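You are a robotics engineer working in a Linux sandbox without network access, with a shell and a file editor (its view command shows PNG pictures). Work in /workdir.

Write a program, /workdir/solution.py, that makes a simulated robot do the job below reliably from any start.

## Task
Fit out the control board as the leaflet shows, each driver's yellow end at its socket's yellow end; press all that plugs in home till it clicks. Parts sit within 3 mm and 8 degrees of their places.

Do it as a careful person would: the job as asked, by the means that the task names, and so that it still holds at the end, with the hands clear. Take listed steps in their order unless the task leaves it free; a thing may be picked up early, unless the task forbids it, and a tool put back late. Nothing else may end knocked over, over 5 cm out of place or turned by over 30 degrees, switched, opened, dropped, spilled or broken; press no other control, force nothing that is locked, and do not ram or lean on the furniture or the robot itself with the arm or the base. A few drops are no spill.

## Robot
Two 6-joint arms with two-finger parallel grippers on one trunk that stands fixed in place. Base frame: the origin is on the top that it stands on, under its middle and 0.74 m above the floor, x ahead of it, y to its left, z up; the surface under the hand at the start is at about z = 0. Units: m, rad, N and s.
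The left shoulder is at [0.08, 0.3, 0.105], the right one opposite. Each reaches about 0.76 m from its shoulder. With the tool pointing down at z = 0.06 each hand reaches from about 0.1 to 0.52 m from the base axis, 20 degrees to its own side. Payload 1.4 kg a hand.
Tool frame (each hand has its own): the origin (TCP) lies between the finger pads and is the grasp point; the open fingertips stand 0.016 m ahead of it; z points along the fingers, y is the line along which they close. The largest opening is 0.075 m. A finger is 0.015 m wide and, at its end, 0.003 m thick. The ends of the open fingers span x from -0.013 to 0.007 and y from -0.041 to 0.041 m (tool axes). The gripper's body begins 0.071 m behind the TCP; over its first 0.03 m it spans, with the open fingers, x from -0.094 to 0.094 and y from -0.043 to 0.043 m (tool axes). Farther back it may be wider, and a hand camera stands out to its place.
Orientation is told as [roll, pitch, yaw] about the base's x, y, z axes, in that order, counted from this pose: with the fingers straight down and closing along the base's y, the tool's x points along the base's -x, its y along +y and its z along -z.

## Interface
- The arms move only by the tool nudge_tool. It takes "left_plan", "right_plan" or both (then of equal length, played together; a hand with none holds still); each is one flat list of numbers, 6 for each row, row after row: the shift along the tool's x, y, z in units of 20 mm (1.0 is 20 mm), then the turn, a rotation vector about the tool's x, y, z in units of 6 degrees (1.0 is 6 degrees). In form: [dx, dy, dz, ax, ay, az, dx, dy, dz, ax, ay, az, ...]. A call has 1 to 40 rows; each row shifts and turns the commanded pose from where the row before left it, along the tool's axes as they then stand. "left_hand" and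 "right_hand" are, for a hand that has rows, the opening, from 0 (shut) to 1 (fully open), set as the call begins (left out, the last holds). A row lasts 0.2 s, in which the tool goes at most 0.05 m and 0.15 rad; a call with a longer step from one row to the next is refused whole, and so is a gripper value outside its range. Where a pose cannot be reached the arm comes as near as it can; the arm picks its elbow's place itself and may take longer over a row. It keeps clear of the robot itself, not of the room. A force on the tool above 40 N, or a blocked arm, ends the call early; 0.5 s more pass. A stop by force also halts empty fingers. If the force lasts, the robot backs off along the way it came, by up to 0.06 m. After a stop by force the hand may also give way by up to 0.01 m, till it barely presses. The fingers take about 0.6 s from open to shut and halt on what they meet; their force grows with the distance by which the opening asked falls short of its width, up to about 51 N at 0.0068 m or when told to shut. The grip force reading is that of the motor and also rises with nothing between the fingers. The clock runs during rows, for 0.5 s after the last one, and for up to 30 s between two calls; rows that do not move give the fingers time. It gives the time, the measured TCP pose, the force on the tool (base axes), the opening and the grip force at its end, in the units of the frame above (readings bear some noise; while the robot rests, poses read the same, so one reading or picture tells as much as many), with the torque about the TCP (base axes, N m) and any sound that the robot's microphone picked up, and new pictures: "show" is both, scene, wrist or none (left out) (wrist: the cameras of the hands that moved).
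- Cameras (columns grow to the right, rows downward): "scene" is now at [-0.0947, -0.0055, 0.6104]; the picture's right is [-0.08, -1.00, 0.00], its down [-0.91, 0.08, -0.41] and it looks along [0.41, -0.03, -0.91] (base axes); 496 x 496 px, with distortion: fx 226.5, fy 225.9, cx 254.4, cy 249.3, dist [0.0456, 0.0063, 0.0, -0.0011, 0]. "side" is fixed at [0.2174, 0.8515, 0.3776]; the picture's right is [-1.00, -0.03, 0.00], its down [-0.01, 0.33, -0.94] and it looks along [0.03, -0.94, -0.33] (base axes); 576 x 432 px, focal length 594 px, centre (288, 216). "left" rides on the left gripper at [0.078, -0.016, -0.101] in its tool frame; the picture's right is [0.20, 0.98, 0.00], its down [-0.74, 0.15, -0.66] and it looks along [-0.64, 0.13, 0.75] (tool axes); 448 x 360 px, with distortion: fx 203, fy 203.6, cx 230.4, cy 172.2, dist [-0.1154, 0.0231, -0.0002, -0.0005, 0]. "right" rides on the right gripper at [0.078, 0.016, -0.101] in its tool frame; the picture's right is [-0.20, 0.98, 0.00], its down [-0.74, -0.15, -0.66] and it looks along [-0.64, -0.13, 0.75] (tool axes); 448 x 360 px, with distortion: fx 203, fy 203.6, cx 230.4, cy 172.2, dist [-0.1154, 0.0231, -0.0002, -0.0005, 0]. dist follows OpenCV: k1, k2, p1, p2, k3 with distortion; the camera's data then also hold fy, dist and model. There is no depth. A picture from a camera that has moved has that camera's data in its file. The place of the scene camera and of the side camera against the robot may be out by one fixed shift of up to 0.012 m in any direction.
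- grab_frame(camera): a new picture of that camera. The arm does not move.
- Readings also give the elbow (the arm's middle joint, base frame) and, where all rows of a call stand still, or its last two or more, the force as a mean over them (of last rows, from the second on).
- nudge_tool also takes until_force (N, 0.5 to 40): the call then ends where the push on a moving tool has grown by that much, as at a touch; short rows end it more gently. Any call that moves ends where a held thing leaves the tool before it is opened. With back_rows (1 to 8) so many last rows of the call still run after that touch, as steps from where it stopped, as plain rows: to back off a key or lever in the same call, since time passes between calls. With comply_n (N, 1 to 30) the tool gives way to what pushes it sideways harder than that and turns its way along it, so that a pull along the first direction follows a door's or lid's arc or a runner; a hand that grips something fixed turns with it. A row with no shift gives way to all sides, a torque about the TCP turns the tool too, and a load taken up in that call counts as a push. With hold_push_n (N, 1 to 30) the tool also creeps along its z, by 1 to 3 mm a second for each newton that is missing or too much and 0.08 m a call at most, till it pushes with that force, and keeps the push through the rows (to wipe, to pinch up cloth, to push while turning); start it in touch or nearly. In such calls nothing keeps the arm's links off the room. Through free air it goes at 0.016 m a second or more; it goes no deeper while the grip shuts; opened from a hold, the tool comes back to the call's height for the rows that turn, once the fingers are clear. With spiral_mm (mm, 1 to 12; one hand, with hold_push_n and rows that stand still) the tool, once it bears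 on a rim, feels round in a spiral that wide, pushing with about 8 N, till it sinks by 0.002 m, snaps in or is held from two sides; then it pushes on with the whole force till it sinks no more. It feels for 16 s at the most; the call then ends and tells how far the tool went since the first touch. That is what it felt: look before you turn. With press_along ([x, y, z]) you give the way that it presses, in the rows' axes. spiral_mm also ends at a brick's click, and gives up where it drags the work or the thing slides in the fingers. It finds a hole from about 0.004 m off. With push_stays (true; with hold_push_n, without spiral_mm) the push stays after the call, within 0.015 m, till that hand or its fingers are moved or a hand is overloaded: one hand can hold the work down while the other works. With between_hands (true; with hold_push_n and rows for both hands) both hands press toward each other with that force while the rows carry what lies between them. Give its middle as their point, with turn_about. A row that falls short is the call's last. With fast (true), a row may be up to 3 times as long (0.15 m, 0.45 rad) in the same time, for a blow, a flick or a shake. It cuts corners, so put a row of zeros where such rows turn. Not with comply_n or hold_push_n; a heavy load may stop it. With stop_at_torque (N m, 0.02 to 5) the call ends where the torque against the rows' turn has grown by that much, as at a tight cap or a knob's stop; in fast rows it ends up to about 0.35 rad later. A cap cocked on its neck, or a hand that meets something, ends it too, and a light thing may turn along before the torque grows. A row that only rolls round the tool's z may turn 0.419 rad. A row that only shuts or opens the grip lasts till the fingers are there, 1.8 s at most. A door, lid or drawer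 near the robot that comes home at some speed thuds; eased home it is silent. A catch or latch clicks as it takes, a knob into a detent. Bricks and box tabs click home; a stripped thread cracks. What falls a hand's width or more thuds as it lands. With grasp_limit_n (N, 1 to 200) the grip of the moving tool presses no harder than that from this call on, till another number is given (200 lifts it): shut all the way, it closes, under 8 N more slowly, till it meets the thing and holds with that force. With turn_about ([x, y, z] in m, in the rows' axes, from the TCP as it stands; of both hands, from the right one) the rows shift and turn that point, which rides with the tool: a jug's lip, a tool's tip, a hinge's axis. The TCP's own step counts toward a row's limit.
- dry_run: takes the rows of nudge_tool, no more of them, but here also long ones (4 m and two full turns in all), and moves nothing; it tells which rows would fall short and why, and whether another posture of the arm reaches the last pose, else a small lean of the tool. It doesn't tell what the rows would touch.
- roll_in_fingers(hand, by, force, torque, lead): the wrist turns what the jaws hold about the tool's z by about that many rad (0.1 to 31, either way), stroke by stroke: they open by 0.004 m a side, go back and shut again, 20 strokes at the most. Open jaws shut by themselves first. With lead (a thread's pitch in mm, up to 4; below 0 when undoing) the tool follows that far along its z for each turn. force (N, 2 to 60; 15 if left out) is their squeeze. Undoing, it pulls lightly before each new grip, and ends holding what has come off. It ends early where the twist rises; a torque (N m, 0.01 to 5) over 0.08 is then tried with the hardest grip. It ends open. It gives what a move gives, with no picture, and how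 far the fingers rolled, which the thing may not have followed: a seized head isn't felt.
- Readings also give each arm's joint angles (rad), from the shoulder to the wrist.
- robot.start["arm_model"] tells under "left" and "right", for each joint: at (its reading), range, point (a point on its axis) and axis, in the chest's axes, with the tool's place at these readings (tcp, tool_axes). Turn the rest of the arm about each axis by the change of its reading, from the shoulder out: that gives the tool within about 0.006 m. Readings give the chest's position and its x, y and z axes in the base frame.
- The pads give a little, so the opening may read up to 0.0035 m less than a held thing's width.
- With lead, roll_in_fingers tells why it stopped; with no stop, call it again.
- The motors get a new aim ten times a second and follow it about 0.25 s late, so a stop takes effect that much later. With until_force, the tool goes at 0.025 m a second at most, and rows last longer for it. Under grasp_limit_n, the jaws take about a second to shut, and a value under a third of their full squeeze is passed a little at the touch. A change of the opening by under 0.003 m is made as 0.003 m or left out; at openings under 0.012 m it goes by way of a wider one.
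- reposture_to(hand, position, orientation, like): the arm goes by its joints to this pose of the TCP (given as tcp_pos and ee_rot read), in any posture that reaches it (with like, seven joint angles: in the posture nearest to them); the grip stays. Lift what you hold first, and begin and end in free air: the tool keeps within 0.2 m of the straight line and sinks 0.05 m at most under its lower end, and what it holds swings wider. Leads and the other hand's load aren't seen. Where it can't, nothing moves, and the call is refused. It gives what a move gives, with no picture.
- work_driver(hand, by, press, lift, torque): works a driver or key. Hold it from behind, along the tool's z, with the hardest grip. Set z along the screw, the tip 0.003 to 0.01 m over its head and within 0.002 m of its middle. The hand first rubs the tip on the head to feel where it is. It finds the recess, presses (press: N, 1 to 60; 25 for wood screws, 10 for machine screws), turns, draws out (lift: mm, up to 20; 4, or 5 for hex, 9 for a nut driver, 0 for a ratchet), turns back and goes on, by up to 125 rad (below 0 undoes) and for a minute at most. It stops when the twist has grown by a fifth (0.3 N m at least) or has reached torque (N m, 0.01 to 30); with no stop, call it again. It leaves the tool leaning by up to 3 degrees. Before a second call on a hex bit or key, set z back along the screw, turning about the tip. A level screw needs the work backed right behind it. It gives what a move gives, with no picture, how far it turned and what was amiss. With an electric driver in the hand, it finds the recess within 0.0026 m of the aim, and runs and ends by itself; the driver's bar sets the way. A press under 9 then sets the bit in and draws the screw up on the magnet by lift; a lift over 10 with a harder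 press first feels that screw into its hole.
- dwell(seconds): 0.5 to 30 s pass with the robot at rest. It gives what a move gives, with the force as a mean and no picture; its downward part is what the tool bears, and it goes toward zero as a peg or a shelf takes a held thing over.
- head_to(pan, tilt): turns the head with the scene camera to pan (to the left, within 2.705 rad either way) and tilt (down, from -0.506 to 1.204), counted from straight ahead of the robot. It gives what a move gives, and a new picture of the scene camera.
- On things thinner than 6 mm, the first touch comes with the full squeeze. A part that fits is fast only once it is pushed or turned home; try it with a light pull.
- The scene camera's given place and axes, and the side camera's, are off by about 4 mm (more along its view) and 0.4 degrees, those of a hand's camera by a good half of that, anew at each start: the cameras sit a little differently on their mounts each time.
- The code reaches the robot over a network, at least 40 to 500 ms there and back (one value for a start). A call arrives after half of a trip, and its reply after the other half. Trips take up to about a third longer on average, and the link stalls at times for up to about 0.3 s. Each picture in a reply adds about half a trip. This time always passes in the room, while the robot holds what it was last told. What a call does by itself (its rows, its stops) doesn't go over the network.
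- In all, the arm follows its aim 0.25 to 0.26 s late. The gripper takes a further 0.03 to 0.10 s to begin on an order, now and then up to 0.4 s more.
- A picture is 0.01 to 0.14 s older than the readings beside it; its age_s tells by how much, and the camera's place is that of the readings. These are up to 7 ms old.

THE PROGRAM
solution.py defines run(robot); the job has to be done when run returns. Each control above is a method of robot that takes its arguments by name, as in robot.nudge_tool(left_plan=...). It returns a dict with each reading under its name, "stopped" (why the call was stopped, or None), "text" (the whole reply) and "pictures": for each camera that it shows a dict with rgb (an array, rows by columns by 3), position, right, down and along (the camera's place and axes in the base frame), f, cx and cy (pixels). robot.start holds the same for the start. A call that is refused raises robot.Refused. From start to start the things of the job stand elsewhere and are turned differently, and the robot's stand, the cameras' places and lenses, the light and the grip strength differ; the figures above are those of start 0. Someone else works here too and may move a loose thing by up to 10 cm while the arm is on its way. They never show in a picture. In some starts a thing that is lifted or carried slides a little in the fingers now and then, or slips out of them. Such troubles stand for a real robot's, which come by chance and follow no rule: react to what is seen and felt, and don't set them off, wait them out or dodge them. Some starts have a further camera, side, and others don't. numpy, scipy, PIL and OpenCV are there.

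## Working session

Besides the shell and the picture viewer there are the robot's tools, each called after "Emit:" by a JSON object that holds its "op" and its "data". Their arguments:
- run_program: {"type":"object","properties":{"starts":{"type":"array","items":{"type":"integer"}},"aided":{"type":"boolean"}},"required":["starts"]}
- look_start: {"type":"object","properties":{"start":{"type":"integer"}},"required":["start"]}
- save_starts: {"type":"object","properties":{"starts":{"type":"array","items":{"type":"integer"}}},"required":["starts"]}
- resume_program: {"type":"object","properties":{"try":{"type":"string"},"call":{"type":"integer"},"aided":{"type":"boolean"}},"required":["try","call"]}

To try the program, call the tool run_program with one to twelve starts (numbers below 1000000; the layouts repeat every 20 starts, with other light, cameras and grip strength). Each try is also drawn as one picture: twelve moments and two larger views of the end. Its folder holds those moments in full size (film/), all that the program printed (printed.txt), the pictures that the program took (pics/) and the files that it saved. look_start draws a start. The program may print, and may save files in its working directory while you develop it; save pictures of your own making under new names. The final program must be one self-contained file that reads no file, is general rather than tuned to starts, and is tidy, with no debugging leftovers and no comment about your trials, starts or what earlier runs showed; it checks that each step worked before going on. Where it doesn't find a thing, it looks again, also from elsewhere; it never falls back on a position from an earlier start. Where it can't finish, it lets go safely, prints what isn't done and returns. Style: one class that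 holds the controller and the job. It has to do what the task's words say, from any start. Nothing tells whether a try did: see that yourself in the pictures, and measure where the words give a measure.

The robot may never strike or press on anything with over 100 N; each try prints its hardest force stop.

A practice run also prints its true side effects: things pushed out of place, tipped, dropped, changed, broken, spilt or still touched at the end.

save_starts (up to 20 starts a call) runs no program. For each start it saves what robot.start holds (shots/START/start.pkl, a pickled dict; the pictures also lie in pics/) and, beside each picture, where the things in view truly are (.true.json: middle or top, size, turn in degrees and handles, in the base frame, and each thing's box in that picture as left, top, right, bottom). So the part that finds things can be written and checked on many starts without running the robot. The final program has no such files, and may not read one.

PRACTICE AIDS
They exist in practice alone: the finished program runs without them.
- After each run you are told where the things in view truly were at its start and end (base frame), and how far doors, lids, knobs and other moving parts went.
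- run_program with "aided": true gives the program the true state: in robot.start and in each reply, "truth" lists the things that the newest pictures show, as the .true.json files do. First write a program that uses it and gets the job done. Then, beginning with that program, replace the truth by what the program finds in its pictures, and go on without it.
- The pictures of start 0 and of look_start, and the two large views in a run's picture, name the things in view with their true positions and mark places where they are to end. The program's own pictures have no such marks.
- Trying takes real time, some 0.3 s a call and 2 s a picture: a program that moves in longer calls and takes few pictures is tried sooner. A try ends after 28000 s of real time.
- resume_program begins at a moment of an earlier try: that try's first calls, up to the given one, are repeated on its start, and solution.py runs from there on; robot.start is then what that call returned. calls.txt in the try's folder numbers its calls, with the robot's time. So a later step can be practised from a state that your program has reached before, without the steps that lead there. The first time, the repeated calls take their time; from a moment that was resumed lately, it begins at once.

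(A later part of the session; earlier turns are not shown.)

```bash
cd /workdir/dev; cat clicks.py | head -40; python3 clicks.py 023 | cut -c1-260
```

```text
import sys,glob,re
for run in sorted(glob.glob(f'/workdir/runs/{sys.argv[1]}_start*')):
    print('==',run.split('/')[-1]); line=''
    for l in open(run+'/notes.txt',errors='ignore'):
        w=l.replace('[',' ').replace(']',' ').split()
        if len(w)<3: continue
        if w[2]=='STEP':
            if line: print(line)
            line='%-9s'%(w[3])
        elif w[2]=='press' and float(w[4])>5: line+=' %s'%w[4]+('*(%.0f)'%(sum(float(x)**2 for x in w[5:8])**.5) if 'snap' in l else '')
        elif w[2]=='PECK': line+=' p%.1f'%float(w[7])
        elif w[2]=='SEAT': line+=' |%.1f'%float(w[-1])
        elif w[2]=='PLAN' : line+=' '+''.join(x.strip("',")[0].upper() for x in w if 'left' in x or 'right' in x)
        elif w[2]=='SETBACK': line+=' X'
        elif w[2]=='END': line+=' END'
    print(line[:700])
== 023_start41
X         LR LR R p6.0 10 14 18 22*(18) END
Y         LR LR R p6.2 10 14 18 22*(18) END
Z1        LR LR X LR R p4.7 10 14 18*(12) END
Z2        LR LR R p5.7 p4.6 p5.3 10 14 18 22*(18) END
extruder  LR X LR LR X LR X LR RLR LR R p6.9 10 14 18*(16) END
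10        RL RL L p6.7 p6.9 p7.2 10 14 18*(18) END
15        RL RL L p6.6 p7.4 p7.6 p8.0 10 14 18 22 |6.4 p6.8 10 14 18*(16) END
30        LR LR X LR R p6.1 10 14 18*(16) END
relay     LR LR R p6.3 p7.2 p7.4 p7.0 10 14 18*(13) END
radio     L LRL X LRL X LRL X L p4.5 10 14 18*(16) END
memory    R R X RLR X R X R R 7 p10.7 p11.5 p10.6 p11.7 8 13 |11.3 p12.2 p10.8 p7.2 8 13*(13) END
fan       R R p10.9 8 13 |0.8 END
== 023_start42
X         LR LR R p5.2 p5.2 p6.0 10 14 18*(15) END
Y         LR LR R p5.1 10 14 18*(15) END
Z1        LR LR R p5.3 p5.3 10 14 18*(16) END
Z2        LR LR R p5.9 p6.9 p5.6 10 14 18*(16) END
extruder  LR LR R p5.2 p5.8 p6.3 p6.8 10 14 18 |5.4 14 18 14 18 END L X LR LR X LR R p5.0 10 14 18 |2.5 14 18 14 18 END 12 18 22 26 30 34 END 12 18 22 26 30 34*(27) END
10        RL RL X RL X RL X RL L p8.7 p8.1 p8.7 p7.5 10 14 18*(17) END
15        RL RL L p6.7 p6.1 10 14 18*(15) END
30        RL RL L p6.1 10 14 18 22*(19) END
relay     LR LR R p6.6 10 14 18*(15) END
radio     L L p4.8 p3.5 p2.6 10*(10) END
memory    RL RL L 7 p12.3 p8.3 8 13*(13) END
fan       R R p9.1 8 13 |1.3 END
== 023_start43
X         LRL LRL RL X RL L p5.8 p6.8 p6.0 p5.8 10 14 18 22 |5.5 14 18 22 25 14 18 22 25 END 12 18 22 26 30 34 END 12 18 22 26 30 34 END L L p4.4 10 14 18 22*(18) END
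Y         LRL LRL RL L p6.7 p7.0 p6.4 10 14 18*(15) END
Z1        LRL LRL RL X RL L p6.2 10 14 18*(15) END
Z2        LRL LRL X RL RL L p4.8 10 14 18 22*(17) END
extruder  LR LR R p4.6 p5.3 10 14 18*(15) END
10        LRL LRL RL X RL X RL L p5.6 p4.8 10 14 18 22*(16) END
15        RL RL L p6.5 10 14 18 22*(17) END
30        RL RL L p6.6 10 14 18 22*(17) END
relay     LR LR X LR RLR LR R p8.3 p8.3 p7.6 p8.2 10 14 18*(15) END
radio     L L p4.3 p6.0 p3.7 p4.1 10 14*(10) END
memory    R R 7 p12.0 p12.4 p9.1 p11.3 8 13 |9.9 p12.1 p11.3 p11.0 p11.6 X RLR X R 7 p8.9 p8.7 p8.8 p8.7 X RLR LRL X LR
== 023_start46
X         LR LR X LR LR R p5.4 p5.7 10 14 18*(16) END
Y         LR LR R p5.1 p5.7 10 14 18*(16) END
Z1        LR LR R p5.7 10 14 18 |3.2 p7.3 p7.0 10 14 18 22 |6.1 14 18 22 14 18 22 END L L p5.4 10 14 18 22 |3.6 p7.9 10 14 18 22 |9.2 p6.2 p7.5 10 14 18 22 |7.6 p14.2 p14.2 p14.3 p13.8 10 14 18 22 |4.0 14 18 22 25 14 18 22 25 END 12 18 22 26 30 34 END 12 18 22
Z2        X X X X X X X
== 023_start47
X         LR LR R p4.9 p5.4 p4.8 10 14 18 22*(19) END
Y         LR LR R p6.8 10 14 18*(14) END
Z1        LR LR R p5.7 p5.3 10 14 18*(13) END
Z2        LR LR R p5.5 p5.4 p5.0 10 14 18*(16) END
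extruder  LR LR R p5.7 10 14 18 22*(18) END
10        RLR RLR X RL RL X RL X LR LR R p6.0 10 14 18*(15) END
15        RL RL L p6.2 10 14 18*(17) END
30        RL RL L p6.6 10 14 18*(16) END
relay     X LRL RL L p6.9 10 14 18*(14) END
radio     L L p4.5 p4.6 p5.2 p4.7 10 14 18 22 |4.3 p6.8 p5.9 10 14 18 22 |5.1 p6.3 p6.5 p6.2 10 14 18 22 |6.7 p6.8 p8.0 10 14 18 22 |7.6 p7.1 p6.5 10 14 18 22 |5.8 p5.5 p6.0 p7.9 p7.7 10 14 18 22 |6.7 X L p4.5 p5.1 p4.8 p6.5 10 14 18 22 |5.8 p7.5 p5.7 p6.0 p3.
memory    RL RL L 7 p7.5 8 13 |5.2 10 14*(10) END
fan       R R p8.6 8 13 |2.0 END
== 023_start48
X         LR LR X LR R p4.7 p5.8 p6.3 10 14 18 22 |4.6 14 18 22 14 18 22 END L L p5.9 10 14 18 22 |5.9 p6.3 10 14 18 22 |3.7 p6.2 p6.4 p9.6 p8.9 10 14 18 22 |7.7 14 18 22 25 14 18 22 25 END L X L L p7.2 p6.3 p7.2 p6.9 10 14 18 22 |6.5 p5.4 10 14 18 22*(17) END
Y         LR LR R p5.6 10 14 18*(15) END
Z1        LR LR R p4.7 10 14 18 22*(18) END
Z2        LR LR R p4.2 p4.2 p3.7 p6.0 10 14 18 22*(17) END
extruder  LR LR X LR R p4.1 10 14 18 22 |2.4 p5.8 10 14 18 22*(17) END
10        RL RL L p6.3 10 14 18*(14) END
15        RL RL L p6.1 10 14 18*(14) END
30        RL RL L p5.4 p6.5 p5.7 10 14 18*(15) END
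relay     LR LR R p8.0 p7.5 10 14 18 22*(18) END
radio     L LRL X L p5.3 10*(8) END
memory    R R 7 p9.9 p9.8 p10.6 p10.6 8 13 |10.2 p12.2 p11.6 p11.3 p12.1 8 13 |12.0 p12.9 p12.6 p11.6 p11.3 8 13 |10.6 p12.1 p12.9 p14.9 p12.9 8 13 |13.1 p12.6 p12.0 p11.5 p12.3 8 13 |12.4 p12.6 p11.6 p12.5 p11.5 8 13 |14.9 p10.8 p11.7 p10.1 8 13*(11) END
fan       R R p5.4 8 13 |1.3 END
== 023_start49
X         X LR LR R p6.7 10 14 18 22*(17) END
Y         LR LR X LR R p5.1 10 14 18*(17) END
Z1        LR LR X LR R p7.9 10 14 18 22 |3.6 p6.4 10 14 18 22*(19) END
Z2        LR LR R p7.0 p9.1 p6.5 p7.7 10 14 18*(15) END
extruder  LR LR X LR X RL RL L p3.6 10 14 18 22 |2.0 p5.5 10 14 18*(14) END
10        RL RL L p5.7 p8.3 p6.3 p5.6 10 14 18*(17) END
15        RL RL L p5.3 10 14 18*(14) END
30        RL RL X RL X RL RL X RL L p6.0 10 14 18 22*(18) END
relay     LR LR R p8.0 p7.3 p7.4 10 14 18*(14) END
radio     L L p4.5 p6.3 p5.3 10 14*(10) END
memory    RL RL L 7 p8.6 8 13*(13) END
fan       RL RL L p7.6 8 13 |2.9 END 12 18 22 26 30 34 END 12 18 22 26 30 34 END
== 023_start50
X         LR X LR LR R p5.7 10 14 18*(15) END
Y         LR LR R p4.7 p4.6 10 14 18 22*(21) END
Z1        LR LR R p3.9 p5.0 p4.7 10 14 18 22*(17) END
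Z2        LR LR R p6.1 p4.9 p5.1 p5.1 10 14 18*(15) END
extruder  LR LR R p4.8 10 14 18*(14) END
10        RL RL X RL L p5.6 10 14 18*(15) END
15        RL RL L p5.9 10 14 18*(14) END
30        RL RL L p5.4 10 14 18*(14) END
relay     LR LR R p7.7 p7.6 p8.0 p9.0 10 14 18 22*(16) END
radio     L LRL X L p5.3 10 14*(10) END
memory    RL RLR LRL RL L 7 p9.2 p9.2 p9.2 p8.8 8 13 |10.9 10 14 18 10 14 18 END L L X L 7 p9.8 p11.5 p10.9 p10.2 8 13 |11.8 p12.0 p11.5 8 13 |12.3 p12.4 p12.2 p12.4 p12.8 8 13 |12.2 p12.3 8 13 |12.2 p13.5 p13.8 p12.8 p12.3 8 13 |12.3 10 14 18 10 14 18 END L X
== 023_start51
X         LR X LR X LR LR R p5.1 p5.4 p4.8 p4.3 10 14 18*(13) END
Y         LR LR R p5.4 10 14 18 22 |5.2 p5.7 10 14 18*(14) END
Z1        LR LR R p4.3 p5.0 10 14 18 22*(16) END
Z2        LR LR X LR R p6.1 10 14 18 22 |3.4 p7.2 10 14 18*(14) END
extruder  LR X LR LR R p4.6 10 14 18 22*(16) END
10        RL RL LR LR X LR R p6.5 10 14 18 22*(19) END
15        RL RL L p6.9 10 14 18*(14) END
30        RL RL X RL X RL L p5.2 10 14 18*(15) END
relay     LR LR R p8.9 p6.8 10 14 18 22*(18) END
radio     L L p4.3 p6.6 p5.3 p5.0 10 14*(12) END
memory    RL RL L 7 p9.2 p9.3 p9.0 p10.8 8 13 |9.0 10 14 10 14 END L X RL R X RL L 7 p10.5 p10.0 p10.9 p9.6 X L 7 p9.2 p12.6 p9.6 p10.5 8 13 |9.7 p11.6 p12.1 p12.2 p12.2 8 13 |11.1 p12.8 p12.7 p11.7 p11.6 8 13 |11.6 p12.1 p13.1 p12.3 p12.6 8 13 |11.4 p12.3 p12
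== 023_start53
X         LRL LRL RL X RL L p5.2 10 14 18*(16) END
Y         LRL LRL RL L p4.5 10 14 18*(13) END
Z1        LR LR R p5.3 p6.8 p5.6 10 14 18*(16) END
Z2        LR LR R p4.7 10 14 18*(16) END
extruder  LR LR R p4.7 10 14 18*(14) END
10        RL X RL RL L p5.6 10 14 18 22 |6.2 p6.0 p9.4 p6.4 p5.6 10 14 18*(15) END
15        RL RL X RL L p6.7 10 14 18*(15) END
30        RL RL L p5.4 10 14 18 22*(19) END
relay     LRL LRL RL L p7.8 10 14 18 22*(19) END
radio     L L p4.7 p6.5 p4.7 p3.9 10 14 18*(15) END
memory    RL RL L 7 p9.9 p8.4 8 13 |5.6 10 14 18 10 14 18 END 7 10*(10) END
fan       RLR RLR X RLR X RLR X RLR X L X RL RL L p3.8 8 13 |1.8 END
== 023_start54
X         LR LR X LR R p7.4 10 14 18*(17) END
Y         LR LR R p4.6 p5.0 p5.5 10 14 18*(14) END
Z1        LR LR R p8.8 p5.2 10 14 18 22*(18) END
Z2        LR LR R p4.7 10 14 18*(15) END
extruder  LR LR X LR X LR R p5.0 10 14 18*(15) END
10        RL RL L p6.7 10 14 18*(15) END
15        RL RL L p8.4 10 14 18 22 |6.5 p8.1 p6.5 10 14 18 22*(18) END
30        RL RL L p6.5 p5.9 p6.4 p8.0 10 14 18*(15) END
relay     LR LR R p6.7 10 14 18 22*(17) END
radio     L L p5.2 10 14*(10) END
memory    R R X R R 7 p6.4 8 13*(13) END
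fan       R R p1.6 8 13 |2.6 END 12 18 22 26 30 34 END
== 023_start56
X         LRL LRL RL L p4.7 p4.5 p5.7 p5.0 10 14 18 22*(16) END
Y         LR LR R p3.8 p5.5 p4.5 10 14 18*(15) END
Z1        LR LR R p4.5 10 14 18*(14) END
Z2        LR LR R p3.5 10 14 18 22*(18) END
extruder  LR LR X LR R p4.9 p4.8 p5.5 10 14 18 22*(18) END
10        RL RL X RL RL L p5.9 10 14 18 22*(16) END
15        RL RL X RL X RL RL L p5.6 10 14 18 22*(17) END
30        LR LR X LR X LR LR X LR X LR R p5.9 10 14 18*(15) END
relay     LR LR R p5.7 10 14 18*(15) END
radio     L L p4.5 p4.3 p3.8 p3.4 10 14*(13) END
memory    RL RLR LRL RL X RL L 7 p11.8 p12.1 8 13 |12.2 p14.4 p10.6 p12.3 p8.9 8 13*(10) END
fan       R R p6.9 8 13 |1.1 END
```

```bash
cd /workdir/dev; for r in 023_start43 023_start48; do echo == $r; awk '/STEP X/{f=1} /STEP Y/{f=0} f' ../runs/$r/notes.txt | grep -a "PECK\|SEAT\|PULL\|END\|PLAN\|SETBACK\| press " | cut -c1-170 | head -48; done
```

```text
== 023_start43
271 91 PLAN X driver 5.53 ['left', 'right', 'left'] [0.56 0.24 1.67]
301 110 PLAN X driver 5.75 ['left', 'right', 'left'] [0.56 0.24 1.66]
348 137 PLAN X driver 3.24 ['right', 'left'] [0.24 1.66]
382 158 SETBACK the left hand is held off the driver
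383 160 PLAN X driver 4.09 ['right', 'left'] [0.24 2.28]
425 184 PLAN X driver 2.32 ['left'] [2.32]
444 196 press left 5 [0.3  0.12 7.47] [-0.01  0.29  1.14  1.36 -0.1   4.91] 
445 197 PECK [0. 0.] [ 0.76  1.3   5.79  0.76 -9.99  4.1 ]
454 204 press left 5 [-0.12  0.18  4.55] [0.07 0.37 0.56 0.17 3.76 2.85] 
454 205 PECK [0. 0.] [-1.06 -0.79  6.75 -3.77  4.12  1.68]
462 212 press left 5 [1.41 0.21 7.33] [ 1.68 -1.22  1.34 -3.07 -5.62 -1.04] 
463 213 PECK [0. 0.] [  2.35   3.88   6.04  12.88 -10.27   5.97]
471 220 press left 5 [-0.69  0.54  4.51] [-0.7  -0.26  1.27  0.23 -0.05  1.99] 
472 221 PECK [0. 0.] [ 0.6  -2.07  5.82 -3.95  0.31 -0.02]
474 222 press left 10 [ 0.59  0.13 10.75] [-0.41  1.44 -1.95  0.06  2.82  4.14] 
476 223 press left 14 [ 0.23  0.16 13.33] [-1.43  0.61 -2.68 -1.74  7.56  4.83] 
478 224 press left 18 [-0.64  0.28 16.32] [-1.82  1.34 -3.87  0.28 14.15  5.68] 
479 225 press left 22 [ 2.37 -0.19 20.46] [-2.78  1.36 -5.38  3.57 19.76  7.76] 
482 227 SEAT [-1.26 -1.64  5.42 -5.93  2.48 10.33] 5.5
484 228 press left 2 [-0.32  0.06  0.3 ] [-0.89 -0.67 -3.31 -0.04  5.69 -2.72] 
485 229 PULL 0.68
488 230 press left 14 [ 1.15 -0.43 14.28] [-2.13  0.57 -2.7   2.97 11.34 -0.62] 
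490 231 press left 18 [ 1.31 -1.07 17.95] [-2.8   1.43 -3.86  2.78 13.26 -1.18] 
491 232 press left 22 [ 0.55 -0.15 20.04] [-3.66  1.15 -5.13  2.82 15.14 -1.74] 
493 233 press left 25 [-0.46  0.06 22.46] [-5.16  1.14 -6.91  2.69 21.79 -3.73] 
497 235 press left 14 [-0.12  0.01 15.61] [-1.22  0.46 -2.3   2.77 11.38 -3.61] 
498 236 press left 18 [ 1.08 -0.73 19.79] [-2.1   1.06 -3.26  0.65 13.3  -3.04] 
500 237 press left 22 [ 0.29 -0.24 22.22] [-3.89  1.03 -5.74  2.69 19.9  -4.16] 
502 238 press left 25 [ 1.17 -0.65 25.39] [-3.6   2.06 -5.94  4.67 19.9  -2.28] 
507 242 END X driver False True [ -2.    -4.25   4.99 -73.79 -10.05  58.18]
528 254 press left 12 [-0.57  0.04 10.11] [-0.69  1.04  0.01 -2.35  0.62 -3.23] 
529 255 press left 18 [ 0.25  0.31 15.68] [-0.94 -0.22 -1.16  2.77 10.53 -5.03] 
531 256 press left 22 [ 0.67  0.14 20.66] [-0.86  0.32 -1.85  0.69 11.11 -5.26] 
533 257 press left 26 [ 0.58  0.48 23.61] [-1.49 -0.24 -3.51  1.37 12.99 -5.27] 
534 258 press left 30 [ 1.78  0.18 27.83] [-2.51 -0.04 -4.8   1.38 12.98 -5.27] 
536 259 press left 34 [ 1.4   0.05 29.17] [-2.73  0.15 -9.08  2.14 23.07 -5.52] 
540 262 END X driver False True [ -2.2   -3.88   5.31 -35.08 -19.27 112.2 ]
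560 275 press left 12 [ 0.63 -0.19 12.69] [ 0.06  0.09  1.22 -6.95 -2.36 -0.7 ] 
562 276 press left 18 [ 0.47  0.28 16.87] [ 0.02 -0.58  0.05 -6.37  3.63 -0.81] 
563 277 press left 22 [-0.02  0.67 20.02] [-0.36 -1.51 -0.89 -5.81  1.45 -2.7 ] 
565 278 press left 26 [-0.41  0.98 24.17] [-0.38 -1.98 -1.72 -5.    4.32 -2.69] 
566 279 press left 30 [ 0.5  -0.08 26.61] [-1.72 -0.84 -4.44 -3.86 17.32 -0.88] 
568 280 press left 34 [ 1.16  0.07 30.06] [-1.82  0.3  -7.92 -3.74 22.38  1.03] 
572 283 END X driver False True [ -2.28  -3.81   5.35 -29.    -7.73 118.53]
572 283 PLAN X driver 2.29 ['left'] [2.29]
596 303 PLAN X driver 1.75 ['left'] [1.75]
614 316 press left 5 [0.17 0.08 5.01] [-0.08  1.11 -0.33  1.9   1.97  2.53] 
614 317 PECK [0. 0.] [-0.48  0.58  4.37 -1.32  5.41  2.72]
== 023_start48
209 74 PLAN X driver 2.77 ['left', 'right'] [0.59 1.01]
237 94 PLAN X driver 2.68 ['left', 'right'] [0.54 0.93]
269 113 SETBACK the right hand is held off the driver
272 116 PLAN X driver 5.12 ['left', 'right'] [0.54 3.53]
318 143 PLAN X driver 3.5 ['right'] [3.5]
334 155 press right 5 [-1.29 -1.44  4.55] [-0.05  0.27 -0.26 -0.06  2.01  0.99] 
335 156 PECK [0. 0.] [0.01 1.13 4.7  1.72 3.92 0.59]
342 163 press right 5 [0.77 1.37 5.91] [-1.63  1.43  0.75  8.14  0.62  3.5 ] 
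343 164 PECK [0. 0.] [-1.62  1.39  5.77 14.41  3.26  4.42]
348 168 press right 5 [-1.04 -1.23  5.44] [-0.88  0.14  1.6  -2.66  3.41  3.99] 
349 169 PECK [0. 0.] [-0.63  0.06  6.26 -2.94  0.1  -0.16]
352 170 press right 10 [ 0.48  0.61 10.67] [-0.89 -0.72 -2.06 -8.52  7.34  1.49] 
354 171 press right 14 [ 0.05 -0.04 13.53] [ -1.83  -1.68  -3.22 -14.78  12.54   2.46] 
355 172 press right 18 [ 0.44  0.98 18.06] [ -2.66  -2.38  -3.99 -14.51  17.35   3.89] 
357 173 press right 22 [ 0.72  0.98 20.26] [ -4.    -3.18  -6.95 -21.7   23.     3.82] 
360 175 SEAT [  0.88   0.34   4.45 -10.43   4.12  -3.69] 4.59
362 176 press right 2 [ 0.82  0.26 -0.17] [-0.2   0.05 -2.38 -7.49  4.98  2.5 ] 
363 177 PULL 0.32
366 178 press right 14 [ 0.15  0.28 14.11] [ -2.54  -1.83  -3.2  -13.13   8.98   7.93] 
368 179 press right 18 [ 0.65  1.35 18.05] [ -3.23  -2.52  -3.67 -16.71  12.85   8.83] 
370 180 press right 22 [ 0.18  0.13 20.58] [ -4.26  -3.93  -6.31 -24.24  17.75   9.28] 
375 182 press right 14 [ 1.25  1.57 16.05] [ -3.92  -1.25  -3.5  -13.21   8.89   9.92] 
376 183 press right 18 [ 1.1   1.21 19.01] [ -5.72  -2.81  -6.04 -18.96  12.83  12.37] 
378 184 press right 22 [ 0.82  1.38 22.08] [ -5.71  -3.46  -7.81 -20.74  15.82  13.27] 
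383 188 END X driver False True [ -0.31  -2.85   7.05 -72.21  -0.75  -1.46]
383 188 PLAN X driver 0.66 ['left'] [0.66]
413 209 PLAN X driver 0.8 ['left'] [0.8]
428 222 press left 5 [0.03 0.19 5.3 ] [-0.41  0.25  1.79 -5.65 -0.57 -4.01] 
429 223 PECK [0. 0.] [-0.1   0.05  5.87 -8.52 -4.62 -1.65]
430 224 press left 10 [ 0.1  -0.4  10.47] [-0.63 -0.43 -0.88 -1.77  0.88 -2.06] 
432 225 press left 14 [ 0.42 -0.1  14.75] [-0.58 -0.12 -1.3  -1.31  3.97 -1.26] 
433 226 press left 18 [ 0.03  0.17 17.5 ] [-0.78 -0.32 -1.4  -1.34  3.98 -1.26] 
434 227 press left 22 [ 0.55  0.2  20.96] [-1.3  -0.73 -1.6  -1.34  3.98 -3.26] 
436 229 SEAT [ -0.54  -0.54   5.64 -11.27 -13.93  -3.49] 5.86
439 230 press left 2 [-0.1  -0.07 -0.47] [ 0.53 -0.22  1.38  1.35 -1.75  0.12] 
440 231 PULL 8.17
452 240 press left 5 [ 0.34 -0.21  4.67] [-0.38 -0.58  2.04 -6.21 -1.34 -0.91] 
453 241 PECK [-0.25  0.75] [-0.14  0.25  6.35 -6.99 -5.78 -0.48]
455 242 press left 10 [-0.16 -0.92  7.75] [ 0.1   0.16 -1.38 -3.44  6.11 -1.44] 
456 243 press left 14 [ 0.03 -0.65 11.19] [-0.25 -0.36 -2.78 -4.36  8.79 -1.64] 
457 244 press left 18 [-0.38 -0.06 14.86] [-0.17 -0.14 -3.19 -3.9   9.66 -1.71] 
458 245 press left 22 [-0.31 -0.16 16.35] [-0.36  0.16 -4.07 -4.35  8.76 -1.64] 
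462 248 SEAT [ -0.15   0.88   3.35 -30.18   3.57  -6.18] 3.68
464 249 press left 2 [ 0.26 -0.46 -0.66] [  2.13  -0.71   3.66  -3.91 -12.41  -0.06] 
465 250 PULL 11.64
472 257 press left 5 [-0.78  0.13  9.9 ] [-0.48 -0.13  2.19 -1.75 -3.59 -2.87] 
473 258 PECK [ 0.5  -1.75] [-0.17 -1.05  6.22  3.35 -6.2  -1.82]
480 265 press left 5 [-0.83  1.33  6.07] [-0.06 -0.07  2.29  2.27  4.4  -2.16] 
```

```bash
cd /workdir/dev; awk '/STEP radio/{f=1} /STEP memory/{f=0} f' ../runs/023_start47/notes.txt | grep -a "PECK\|SEAT\|PULL\|END\|PLAN\|SETBACK\|snap\|part radio\|shut" | cut -c1-190 | head -110
```

```text
1357 895 PLAN radio card 0.86 ['left'] [0.86]
1362 898 part radio None left wide True area 326 colour 0.84 values [0.81 0.73 1.08] miss [ -0.43  -2.83  -3.59 -40.65 -32.73  55.82] odds -0.39
1367 903 part radio None left wide True area 430 colour 0.24 values [0.27 0.7 ] miss [ -0.69   2.44   6.32  -0.35 -26.22  85.31] odds 16.02
1371 908 part radio None left near True area 429 colour 0.38 values [0.86] miss [ 0.05 -0.01  0.35  3.75 23.63 -2.23] odds -4.95
1376 913 shut left 5.1 6.0 59.3 [-0.43  0.58 -1.69]
1378 915 part radio left left near True area 466 colour 0.79 values [0.67] miss [  0.7   -1.35  -0.97  78.98 -12.61  45.21] odds -0.53
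1378 915 PLAN radio card 0.6 ['left'] [0.6]
1383 917 part radio left left near True area 485 colour 0.83 values [0.99] miss [  0.07  -0.16  -0.04  10.78 -11.27  -0.02] odds -4.03
1389 923 part radio left left near True area 489 colour 0.79 values [0.87] miss [ 0.13 -0.37 -0.12 20.3  -8.45 -2.55] odds -3.16
1397 931 PECK [0. 0.] [ 0.73 -0.34  4.49 -5.27 -2.61 11.84]
1404 939 PECK [0. 0.] [-1.07  0.44  4.61  4.92 -2.7  -1.38]
1411 947 PECK [0. 0.] [-1.03 -0.28  5.16  2.8   1.8  -4.2 ]
1419 955 PECK [0. 0.] [ 0.22  1.56  4.71  2.08 -0.47  8.85]
1427 961 part radio left left near True area 488 colour 0.81 values [1.] miss [  0.04  -0.11   0.05   8.98 -11.96  -0.56] odds -3.86
1427 961 SEAT [  0.22   1.38   4.02  17.19 -12.08   8.7 ] 4.27
1430 963 PULL 2.57
1434 965 part radio left right wide False area 377 colour -0.29 values [-1.98 -1.72 -0.78] miss [ -7.33  -5.31   2.07 -17.64  26.06  28.67] odds 28.75
1442 973 PECK [0. 0.] [-0.28  0.8   6.79 -2.1   0.31  6.88]
1449 981 PECK [0. 0.] [-0.05  0.35  5.87 -1.83  0.96  1.86]
1457 987 part radio left left near True area 511 colour 0.77 values [0.9] miss [ 0.15 -0.36 -0.37  7.75 -3.79  4.33] odds -2.92
1458 988 part radio left right wide False area 370 colour -0.13 values [-1.42 -1.73 -0.67] miss [  3.65  -3.84   2.5  -13.66  30.97  55.41] odds 6.09
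1458 988 SEAT [  0.83   1.14   4.9   14.   -13.15   6.39] 5.11
1462 990 PULL 5.74
1469 998 PECK [ 0.  -0.5] [ 0.76 -0.17  6.34  1.7  -1.8   2.43]
1472 1002 PECK [ 0.  -0.5] [ 1.05 -0.42  6.55 -1.16 -4.02  1.03]
1480 1010 PECK [ 0.  -0.5] [-0.2  -0.69  6.16 -1.   -1.56  6.55]
1488 1016 part radio left left near True area 530 colour 0.83 values [0.86] miss [ 0.18 -0.42 -0.39  4.3   3.47  8.42] odds -2.76
1489 1017 part radio left right near True area 348 colour -0.14 values [-0.4] miss [  0.99  -1.65   0.27 -28.6   -6.7   33.29] odds 1.7
1489 1017 SEAT [ -0.17   2.83   6.07  53.98  -0.22 -22.86] 6.74
1492 1019 PULL 6.75
1500 1027 PECK [0. 0.] [-0.57  0.11  6.77 -3.43  0.01  2.59]
1505 1033 PECK [0. 0.] [ 0.4   0.11  8.   -1.29 -4.81  0.73]
1513 1039 part radio left left near True area 597 colour 0.73 values [0.69] miss [  0.01  -0.2    0.   -11.9   16.24   6.72] odds -3.08
1515 1040 part radio left right near False area 307 colour -0.02 values [-0.43] miss [ 0.17 -0.65  0.05 -8.7   0.51  7.72] odds -1.99
1515 1040 SEAT [  1.25   0.96   7.49   2.44 -15.18   7.23] 7.57
1518 1042 PULL 4.69
1526 1050 PECK [ 0. -1.] [  2.17  -1.39   7.07  -6.56 -12.85   0.95]
1530 1055 PECK [ 0. -1.] [-0.24 -1.04  6.45  0.83  4.73  2.68]
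1539 1061 part radio left left near True area 585 colour 0.58 values [0.59] miss [ 0.01 -0.78 -0.57 54.49 15.17 -0.84] odds -1.89
1540 1062 part radio left right near True area 319 colour -0.16 values [-0.27] miss [ 0.04 -0.24 -0.05 -7.47 -3.04 -0.46] odds -3.22
1540 1062 SEAT [-0.4   2.54  4.99 64.25  6.68  3.39] 5.82
1543 1064 PULL 9.08
1550 1071 PECK [ 0.25 -0.5 ] [-1.11 -0.95  5.46  0.34 -2.97 -2.71]
1557 1079 PECK [ 0.25 -0.5 ] [ 0.07  0.23  5.95 -2.36  0.67 -4.75]
1564 1087 PECK [ 0.25 -0.5 ] [-0.21  0.25  7.86 -2.7  -1.91 -1.27]
1571 1095 PECK [ 0.25 -0.5 ] [ 0.37  0.39  7.71  4.28 -4.17 -1.43]
1580 1101 part radio left left near True area 602 colour 0.64 values [0.54] miss [ 0.1  -0.32 -0.16  9.37 13.29  3.02] odds -3.0
1581 1102 part radio left right near True area 308 colour -0.13 values [-0.43] miss [  0.09  -0.07  -0.04  -1.95  -3.27 -23.23] odds -3.06
1581 1102 SEAT [  0.81   1.52   6.47  16.45 -18.75  14.08] 6.73
1584 1104 PULL 9.5
1584 1104 SETBACK the radio does not go in
1585 1106 PLAN radio card 2.51 ['left'] [2.51]
1590 1109 part radio left left near True area 585 colour 0.78 values [0.85] miss [ 0.11 -0.    0.09 13.73  2.29  6.93] odds -3.11
1594 1112 part radio left left near True area 588 colour 0.65 values [0.55] miss [ 0.06 -0.06  0.21  3.2   7.66  1.52] odds -4.33
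1598 1116 PECK [0. 0.] [-1.22 -1.22  4.52 -5.01 -3.47 -6.34]
1603 1121 PECK [0. 0.] [-0.61  0.78  5.08  4.46 -1.03 -2.28]
1610 1129 PECK [0. 0.] [0.   0.77 4.85 4.42 5.75 4.97]
1618 1137 PECK [0. 0.] [  3.44  -2.24   6.55  -7.93 -19.38  -4.99]
1626 1143 part radio left left near True area 586 colour 0.57 values [0.46] miss [ 0.   -0.11  0.12  6.01  4.22 -1.26] odds -4.64
1626 1143 SEAT [  5.7    0.43   5.66   6.12 -33.6    3.53] 5.84
1629 1145 PULL 9.7
1633 1147 part radio left right near True area 214 colour -0.01 values [-0.15] miss [ 0.1   0.51  0.11 -1.14 20.24 20.66] odds -2.32
1641 1155 PECK [0. 0.] [  3.68  -5.2    7.54 -18.66 -15.28   3.08]
1649 1163 PECK [0. 0.] [-0.01  1.52  5.72  6.94 -0.87 -2.19]
1656 1171 PECK [0. 0.] [-1.51 -0.11  5.96  2.11  0.43  2.07]
1664 1179 PECK [0. 0.] [  6.63  -0.24   3.12  -3.3  -29.98  -4.16]
1664 1179 SETBACK the radio is held off its socket
1665 1181 PLAN radio card 4.24 ['left', 'right', 'left'] [0.13 0.25 1.81]
1677 1184 part radio left left near True area 592 colour 0.55 values [0.43] miss [  0.02  -0.19   0.02 -22.     8.03   2.75] odds -3.52
1681 1186 part radio left right near True area 1023 colour 0.07 values [0.17] miss [ 0.14  0.04  0.19 18.32 -2.35  2.91] odds -3.63
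1688 1189 part radio left right near True area 206 colour -0.5 values [-0.7] miss [ 0.05  0.1   0.01  1.21  0.32 -2.15] odds -3.01
1693 1194 part radio left right near False area 279 colour -0.51 values [-1.15] miss [ 0.04  0.07  0.11 -6.67  0.08 -1.14] odds -3.42
1697 1199 part radio left right near True area 277 colour -0.32 values [-0.68] miss [-0.07 -0.19  0.03 -3.94  1.32  0.45] odds -3.36
1702 1204 shut right 4.9 1.6 59.1 [ 0.32  0.35 -0.55]
1704 1206 SETBACK the right hand has missed the radio
1704 1207 PLAN radio card 4.7 ['left', 'right', 'left'] [0.13 0.71 1.81]
1716 1210 part radio left left near True area 581 colour 0.14 values [0.27] miss [ -0.1    0.23   0.09 -16.08   6.83   2.16] odds -4.63
1721 1212 part radio left right near True area 1448 colour 0.38 values [0.57] miss [ -1.14   0.54  -0.75 -11.55   7.3  -20.31] odds -2.48
1728 1215 part radio left right wide True area 182 colour -0.74 values [-0.89 -0.6 ] miss [ -2.81   1.18  -1.87 -80.41   8.13  25.06] odds 0.09
1733 1220 part radio left right near True area 246 colour -0.71 values [-0.43] miss [ 0.13  1.37  0.61 -2.95 -4.56 -4.52] odds -2.04
1736 1224 part radio left right near True area 251 colour -0.85 values [-0.68] miss [-0.1   0.71  0.21 -0.75 -4.57 -3.85] odds -2.71
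1740 1229 shut right 4.6 1.6 58.7 [-0.21 -0.21 -0.34]
1742 1231 SETBACK the right hand has missed the radio
1842 1275 PLAN radio card 2.49 ['left', 'right'] [0.93 0.55]
1859 1279 part radio None left near True area 1374 colour -0.09 values [0.19] miss [ 1.19  0.36  0.34 34.04  6.24  3.97] odds -2.42
1864 1284 part radio None left near True area 1846 colour 0.07 values [0.19] miss [ 0.04 -0.17  0.05  6.45 -7.75 -4.89] odds -6.61
1869 1289 part radio None left near True area 1843 colour 0.05 values [0.18] miss [ 0.   -0.06  0.27  8.67 -1.83 -0.59] odds -7.63
1874 1294 shut left 23.8 25.0 59.1 [1.04 0.14 1.67]
1876 1296 part radio left left near True area 2006 colour 0.24 values [0.29] miss [ 0.4  -0.18  1.4  64.49 -4.91  8.84] odds -2.08
1876 1296 PLAN radio card 2.6 ['left', 'right'] [0.93 0.55]
1884 1298 part radio left left near True area 1981 colour 0.6 values [0.58] miss [-0.05 -0.14  1.11  1.45  3.64 -4.23] odds -5.58
1889 1300 part radio left right near True area 3449 colour 1.11 values [1.07] miss [  0.11  -1.04   0.64   6.83 -12.6    3.99] odds -2.9
1895 1303 part radio left right wide True area 271 colour 0.96 values [2.34 2.5  2.51] miss [ 0.89 -0.32  0.01  7.4  22.88 54.46] odds -2.72
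1900 1308 part radio left right near True area 354 colour 0.83 values [1.79] miss [-0.21  0.04  0.09  2.69  4.56  5.56] odds -4.95
1905 1313 part radio left right near True area 356 colour 0.83 values [1.81] miss [ 0.04  0.09 -0.03  1.12  3.62  2.97] odds -4.83
1909 1318 shut right 5.1 6.0 59.0 [ 0.65 -1.28 -0.32]
1913 1321 part radio right right near True area 433 colour 0.39 values [0.96] miss [  0.33   1.53   1.02 -37.72   3.76 -15.78] odds -1.87
1914 1322 part radio right left near True area 736 colour 0.19 values [0.25] miss [-0.16  0.91  0.59 -2.33  4.74 -9.77] odds -2.4
1917 1323 PLAN radio card 0.57 ['right'] [0.57]
1923 1325 part radio right right near True area 421 colour 0.67 values [0.89] miss [  0.13   0.09   0.01 -12.16   0.15  -3.28] odds -4.21
1926 1328 part radio right right near True area 418 colour 0.3 values [0.18] miss [ 0.02 -0.06  0.04 -9.52  3.96 -0.8 ] odds -4.13
1934 1336 PECK [0. 0.] [ 0.47 -0.62  5.14  0.16 -1.15 -2.79]
1938 1340 PECK [0. 0.] [ 0.23 -0.38  5.6   0.69  1.69  1.83]
1942 1342 press right 14 [-0.33 -0.03 10.8 ] [ -1.28  -1.02  -7.04 -21.24  12.4    6.39] snap
1945 1345 END radio card True True [ -0.15  -0.7    0.39 -17.07  12.8    7.46]
```

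```bash
cd /workdir/dev; cat ../runs/023*/notes.txt ../runs/024*/notes.txt | grep -a SETBACK | cut -d' ' -f4- | sed 's/left\|right/H/; s/driver\|fuse\|relay\|radio\|stick\|bridge/P/' | cut -c1-70 | sort | uniq -c | sort -rn; grep -a -B7 "SETBACK.*hand is held off" ../runs/023_start{41,49,56}/notes.txt | grep -a "settle\|grasp\|blocked\|SETBACK" | cut -d- -f2- | cut -c1-130 | head -70
```

```text
     55 the H hand is held off the P
      9 the H hand has missed the P
      7 the control board has been moved
      7 the blue P is not found
      7 the P is not where it was
      6 the P sits askew in the fingers
      6 the H hand has no room to take the P
      5 the H hand finds no clear way
      4 the P is held off its socket
      3 the hands find no place to meet
      3 the P has slipped out of the fingers
      3 the H hand cannot back the control board
      2 the P does not go in
      1 the ivory P is not found
      1 the H hand was stopped: stopped in row 1 (left hand): the force on the
      1 the H hand falls short of its goal
494 244 grasp right reach 0.37 room 2.71
496 245 settle right 1 [-0.17 -0.3  -0.06  2.55 -1.73  0.72]
497 246 grasp right reach 0.37 room 2.7
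502 250 settle right 3 [ 0.3  -1.05 -0.76 -1.57  2.79 -3.82]
../runs/023_start41/notes.txt:502 250 SETBACK the right hand is held off the driver
731 394 grasp left reach 0.51 room 5.24
735 398 settle left 3 [ 0.32 -0.42 -0.32  0.16  1.2  -2.05]
736 399 grasp left reach 0.53 room 5.27
740 402 blocked left [ -3.54   1.63 -13.58   8.77  27.77   5.07]
740 402 settle left 1 [-1.58  0.88 -5.43  2.92  9.28  1.77]
../runs/023_start41/notes.txt:740 402 SETBACK the left hand is held off the driver
792 436 grasp right reach 0.82 room 2.13
797 440 settle right 3 [-0.47 -0.34  0.25 -0.4  -1.2  -0.82]
798 441 grasp right reach 0.82 room 2.14
802 445 settle right 3 [-0.57 -0.32 -0.31 -5.75  2.62 -0.33]
../runs/023_start41/notes.txt:802 445 SETBACK the right hand is held off the driver
832 461 grasp right reach 0.41 room 1.02
837 465 settle right 3 [ 0.47 -1.57 -1.04  4.29  5.68 -3.49]
838 466 grasp right reach 0.4 room 1.03
842 470 settle right 3 [ 0.18 -1.    0.39 -4.4  -3.96 -3.07]
../runs/023_start41/notes.txt:842 470 SETBACK the right hand is held off the driver
1363 798 settle right 3 [  0.36  -0.43  -2.54 -11.57   8.05   2.73]
1364 799 grasp right reach 0.21 room 1.31
1368 803 settle right 3 [-1.18  0.63  1.62  9.11 -8.95  1.72]
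1369 804 grasp right reach 0.22 room 1.32
1374 808 settle right 3 [-0.24 -0.34 -1.47 -3.54  6.57  0.29]
../runs/023_start41/notes.txt:1374 808 SETBACK the right hand is held off the fuse
1634 979 grasp right reach 0.53 room 4.58
1638 983 settle right 3 [-0.06 -0.19 -0.37 -0.32  1.59 -4.02]
1639 984 grasp right reach 0.53 room 4.58
1643 987 blocked right [  0.82   5.75  12.13  18.94 -34.78  26.55]
1643 987 settle right 1 [  0.36   2.68   5.96  10.41 -19.24  12.93]
../runs/023_start41/notes.txt:1643 987 SETBACK the right hand is held off the radio
505 210 grasp right reach 0.37 room 2.88
510 214 settle right 3 [-0.51 -0.29 -0.74  1.51 -0.29 -2.98]
511 215 grasp right reach 0.37 room 2.84
515 219 settle right 3 [-0.2   0.03 -0.11 -5.22  4.26 -4.29]
../runs/023_start49/notes.txt:515 219 SETBACK the right hand is held off the driver
665 304 grasp right reach 0.47 room 1.98
670 308 settle right 3 [-0.93 -0.73 -0.54 -1.89  5.67 -3.58]
671 309 grasp right reach 0.47 room 2.0
675 313 settle right 3 [-0.92  0.38 -0.07  1.67  4.18  2.39]
../runs/023_start49/notes.txt:675 313 SETBACK the right hand is held off the driver
989 498 grasp right reach 0.51 room 3.21
994 502 settle right 3 [ 0.79 -0.5  -0.52 -4.96 -0.58 -1.94]
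995 503 grasp right reach 0.51 room 3.26
1000 507 settle right 3 [-0.82 -0.98 -2.39 -7.38  1.97  1.01]
../runs/023_start49/notes.txt:1000 507 SETBACK the right hand is held off the driver
1028 522 grasp right reach 0.51 room 3.61
1032 526 settle right 3 [ 0.68  0.2   0.66  0.56 -2.39 -0.44]
1033 527 grasp right reach 0.51 room 3.61
1038 531 settle right 3 [ -0.48  -1.51  -2.81 -12.82   9.14  -3.81]
../runs/023_start49/notes.txt:1038 531 SETBACK the right hand is held off the driver
1584 849 grasp left reach 0.37 room 1.33
1589 853 settle left 3 [-0.01 -0.39  0.51 -0.85 -0.72 -2.92]
1590 854 grasp left reach 0.37 room 1.28
1594 858 settle left 3 [-0.42  1.1  -0.49 -0.99  6.23 -0.2 ]
../runs/023_start49/notes.txt:1594 858 SETBACK the left hand is held off the fuse
1626 874 grasp left reach 0.52 room 1.45
1626 874 settle left 0 [-0.1  -0.16  0.22 -0.77  2.44 -0.73]
1628 875 grasp left reach 0.52 room 1.47
1632 879 settle left 3 [  0.89   0.84   2.11 -10.68  -7.57   7.24]
../runs/023_start49/notes.txt:1632 879 SETBACK the left hand is held off the fuse
772 435 grasp right reach 0.17 room 2.69
773 436 settle right 1 [ 0.19  0.17 -0.09 -2.59 -2.88  1.79]
774 437 grasp right reach 0.17 room 2.65
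779 441 settle right 3 [-1.01 -0.61 -2.1  -7.37  4.54 -2.48]
../runs/023_start56/notes.txt:779 441 SETBACK the right hand is held off the driver
984 573 grasp left reach 0.25 room 0.45
989 577 settle left 3 [-0.72 -0.09 -0.86  3.83  1.8  -3.39]
```

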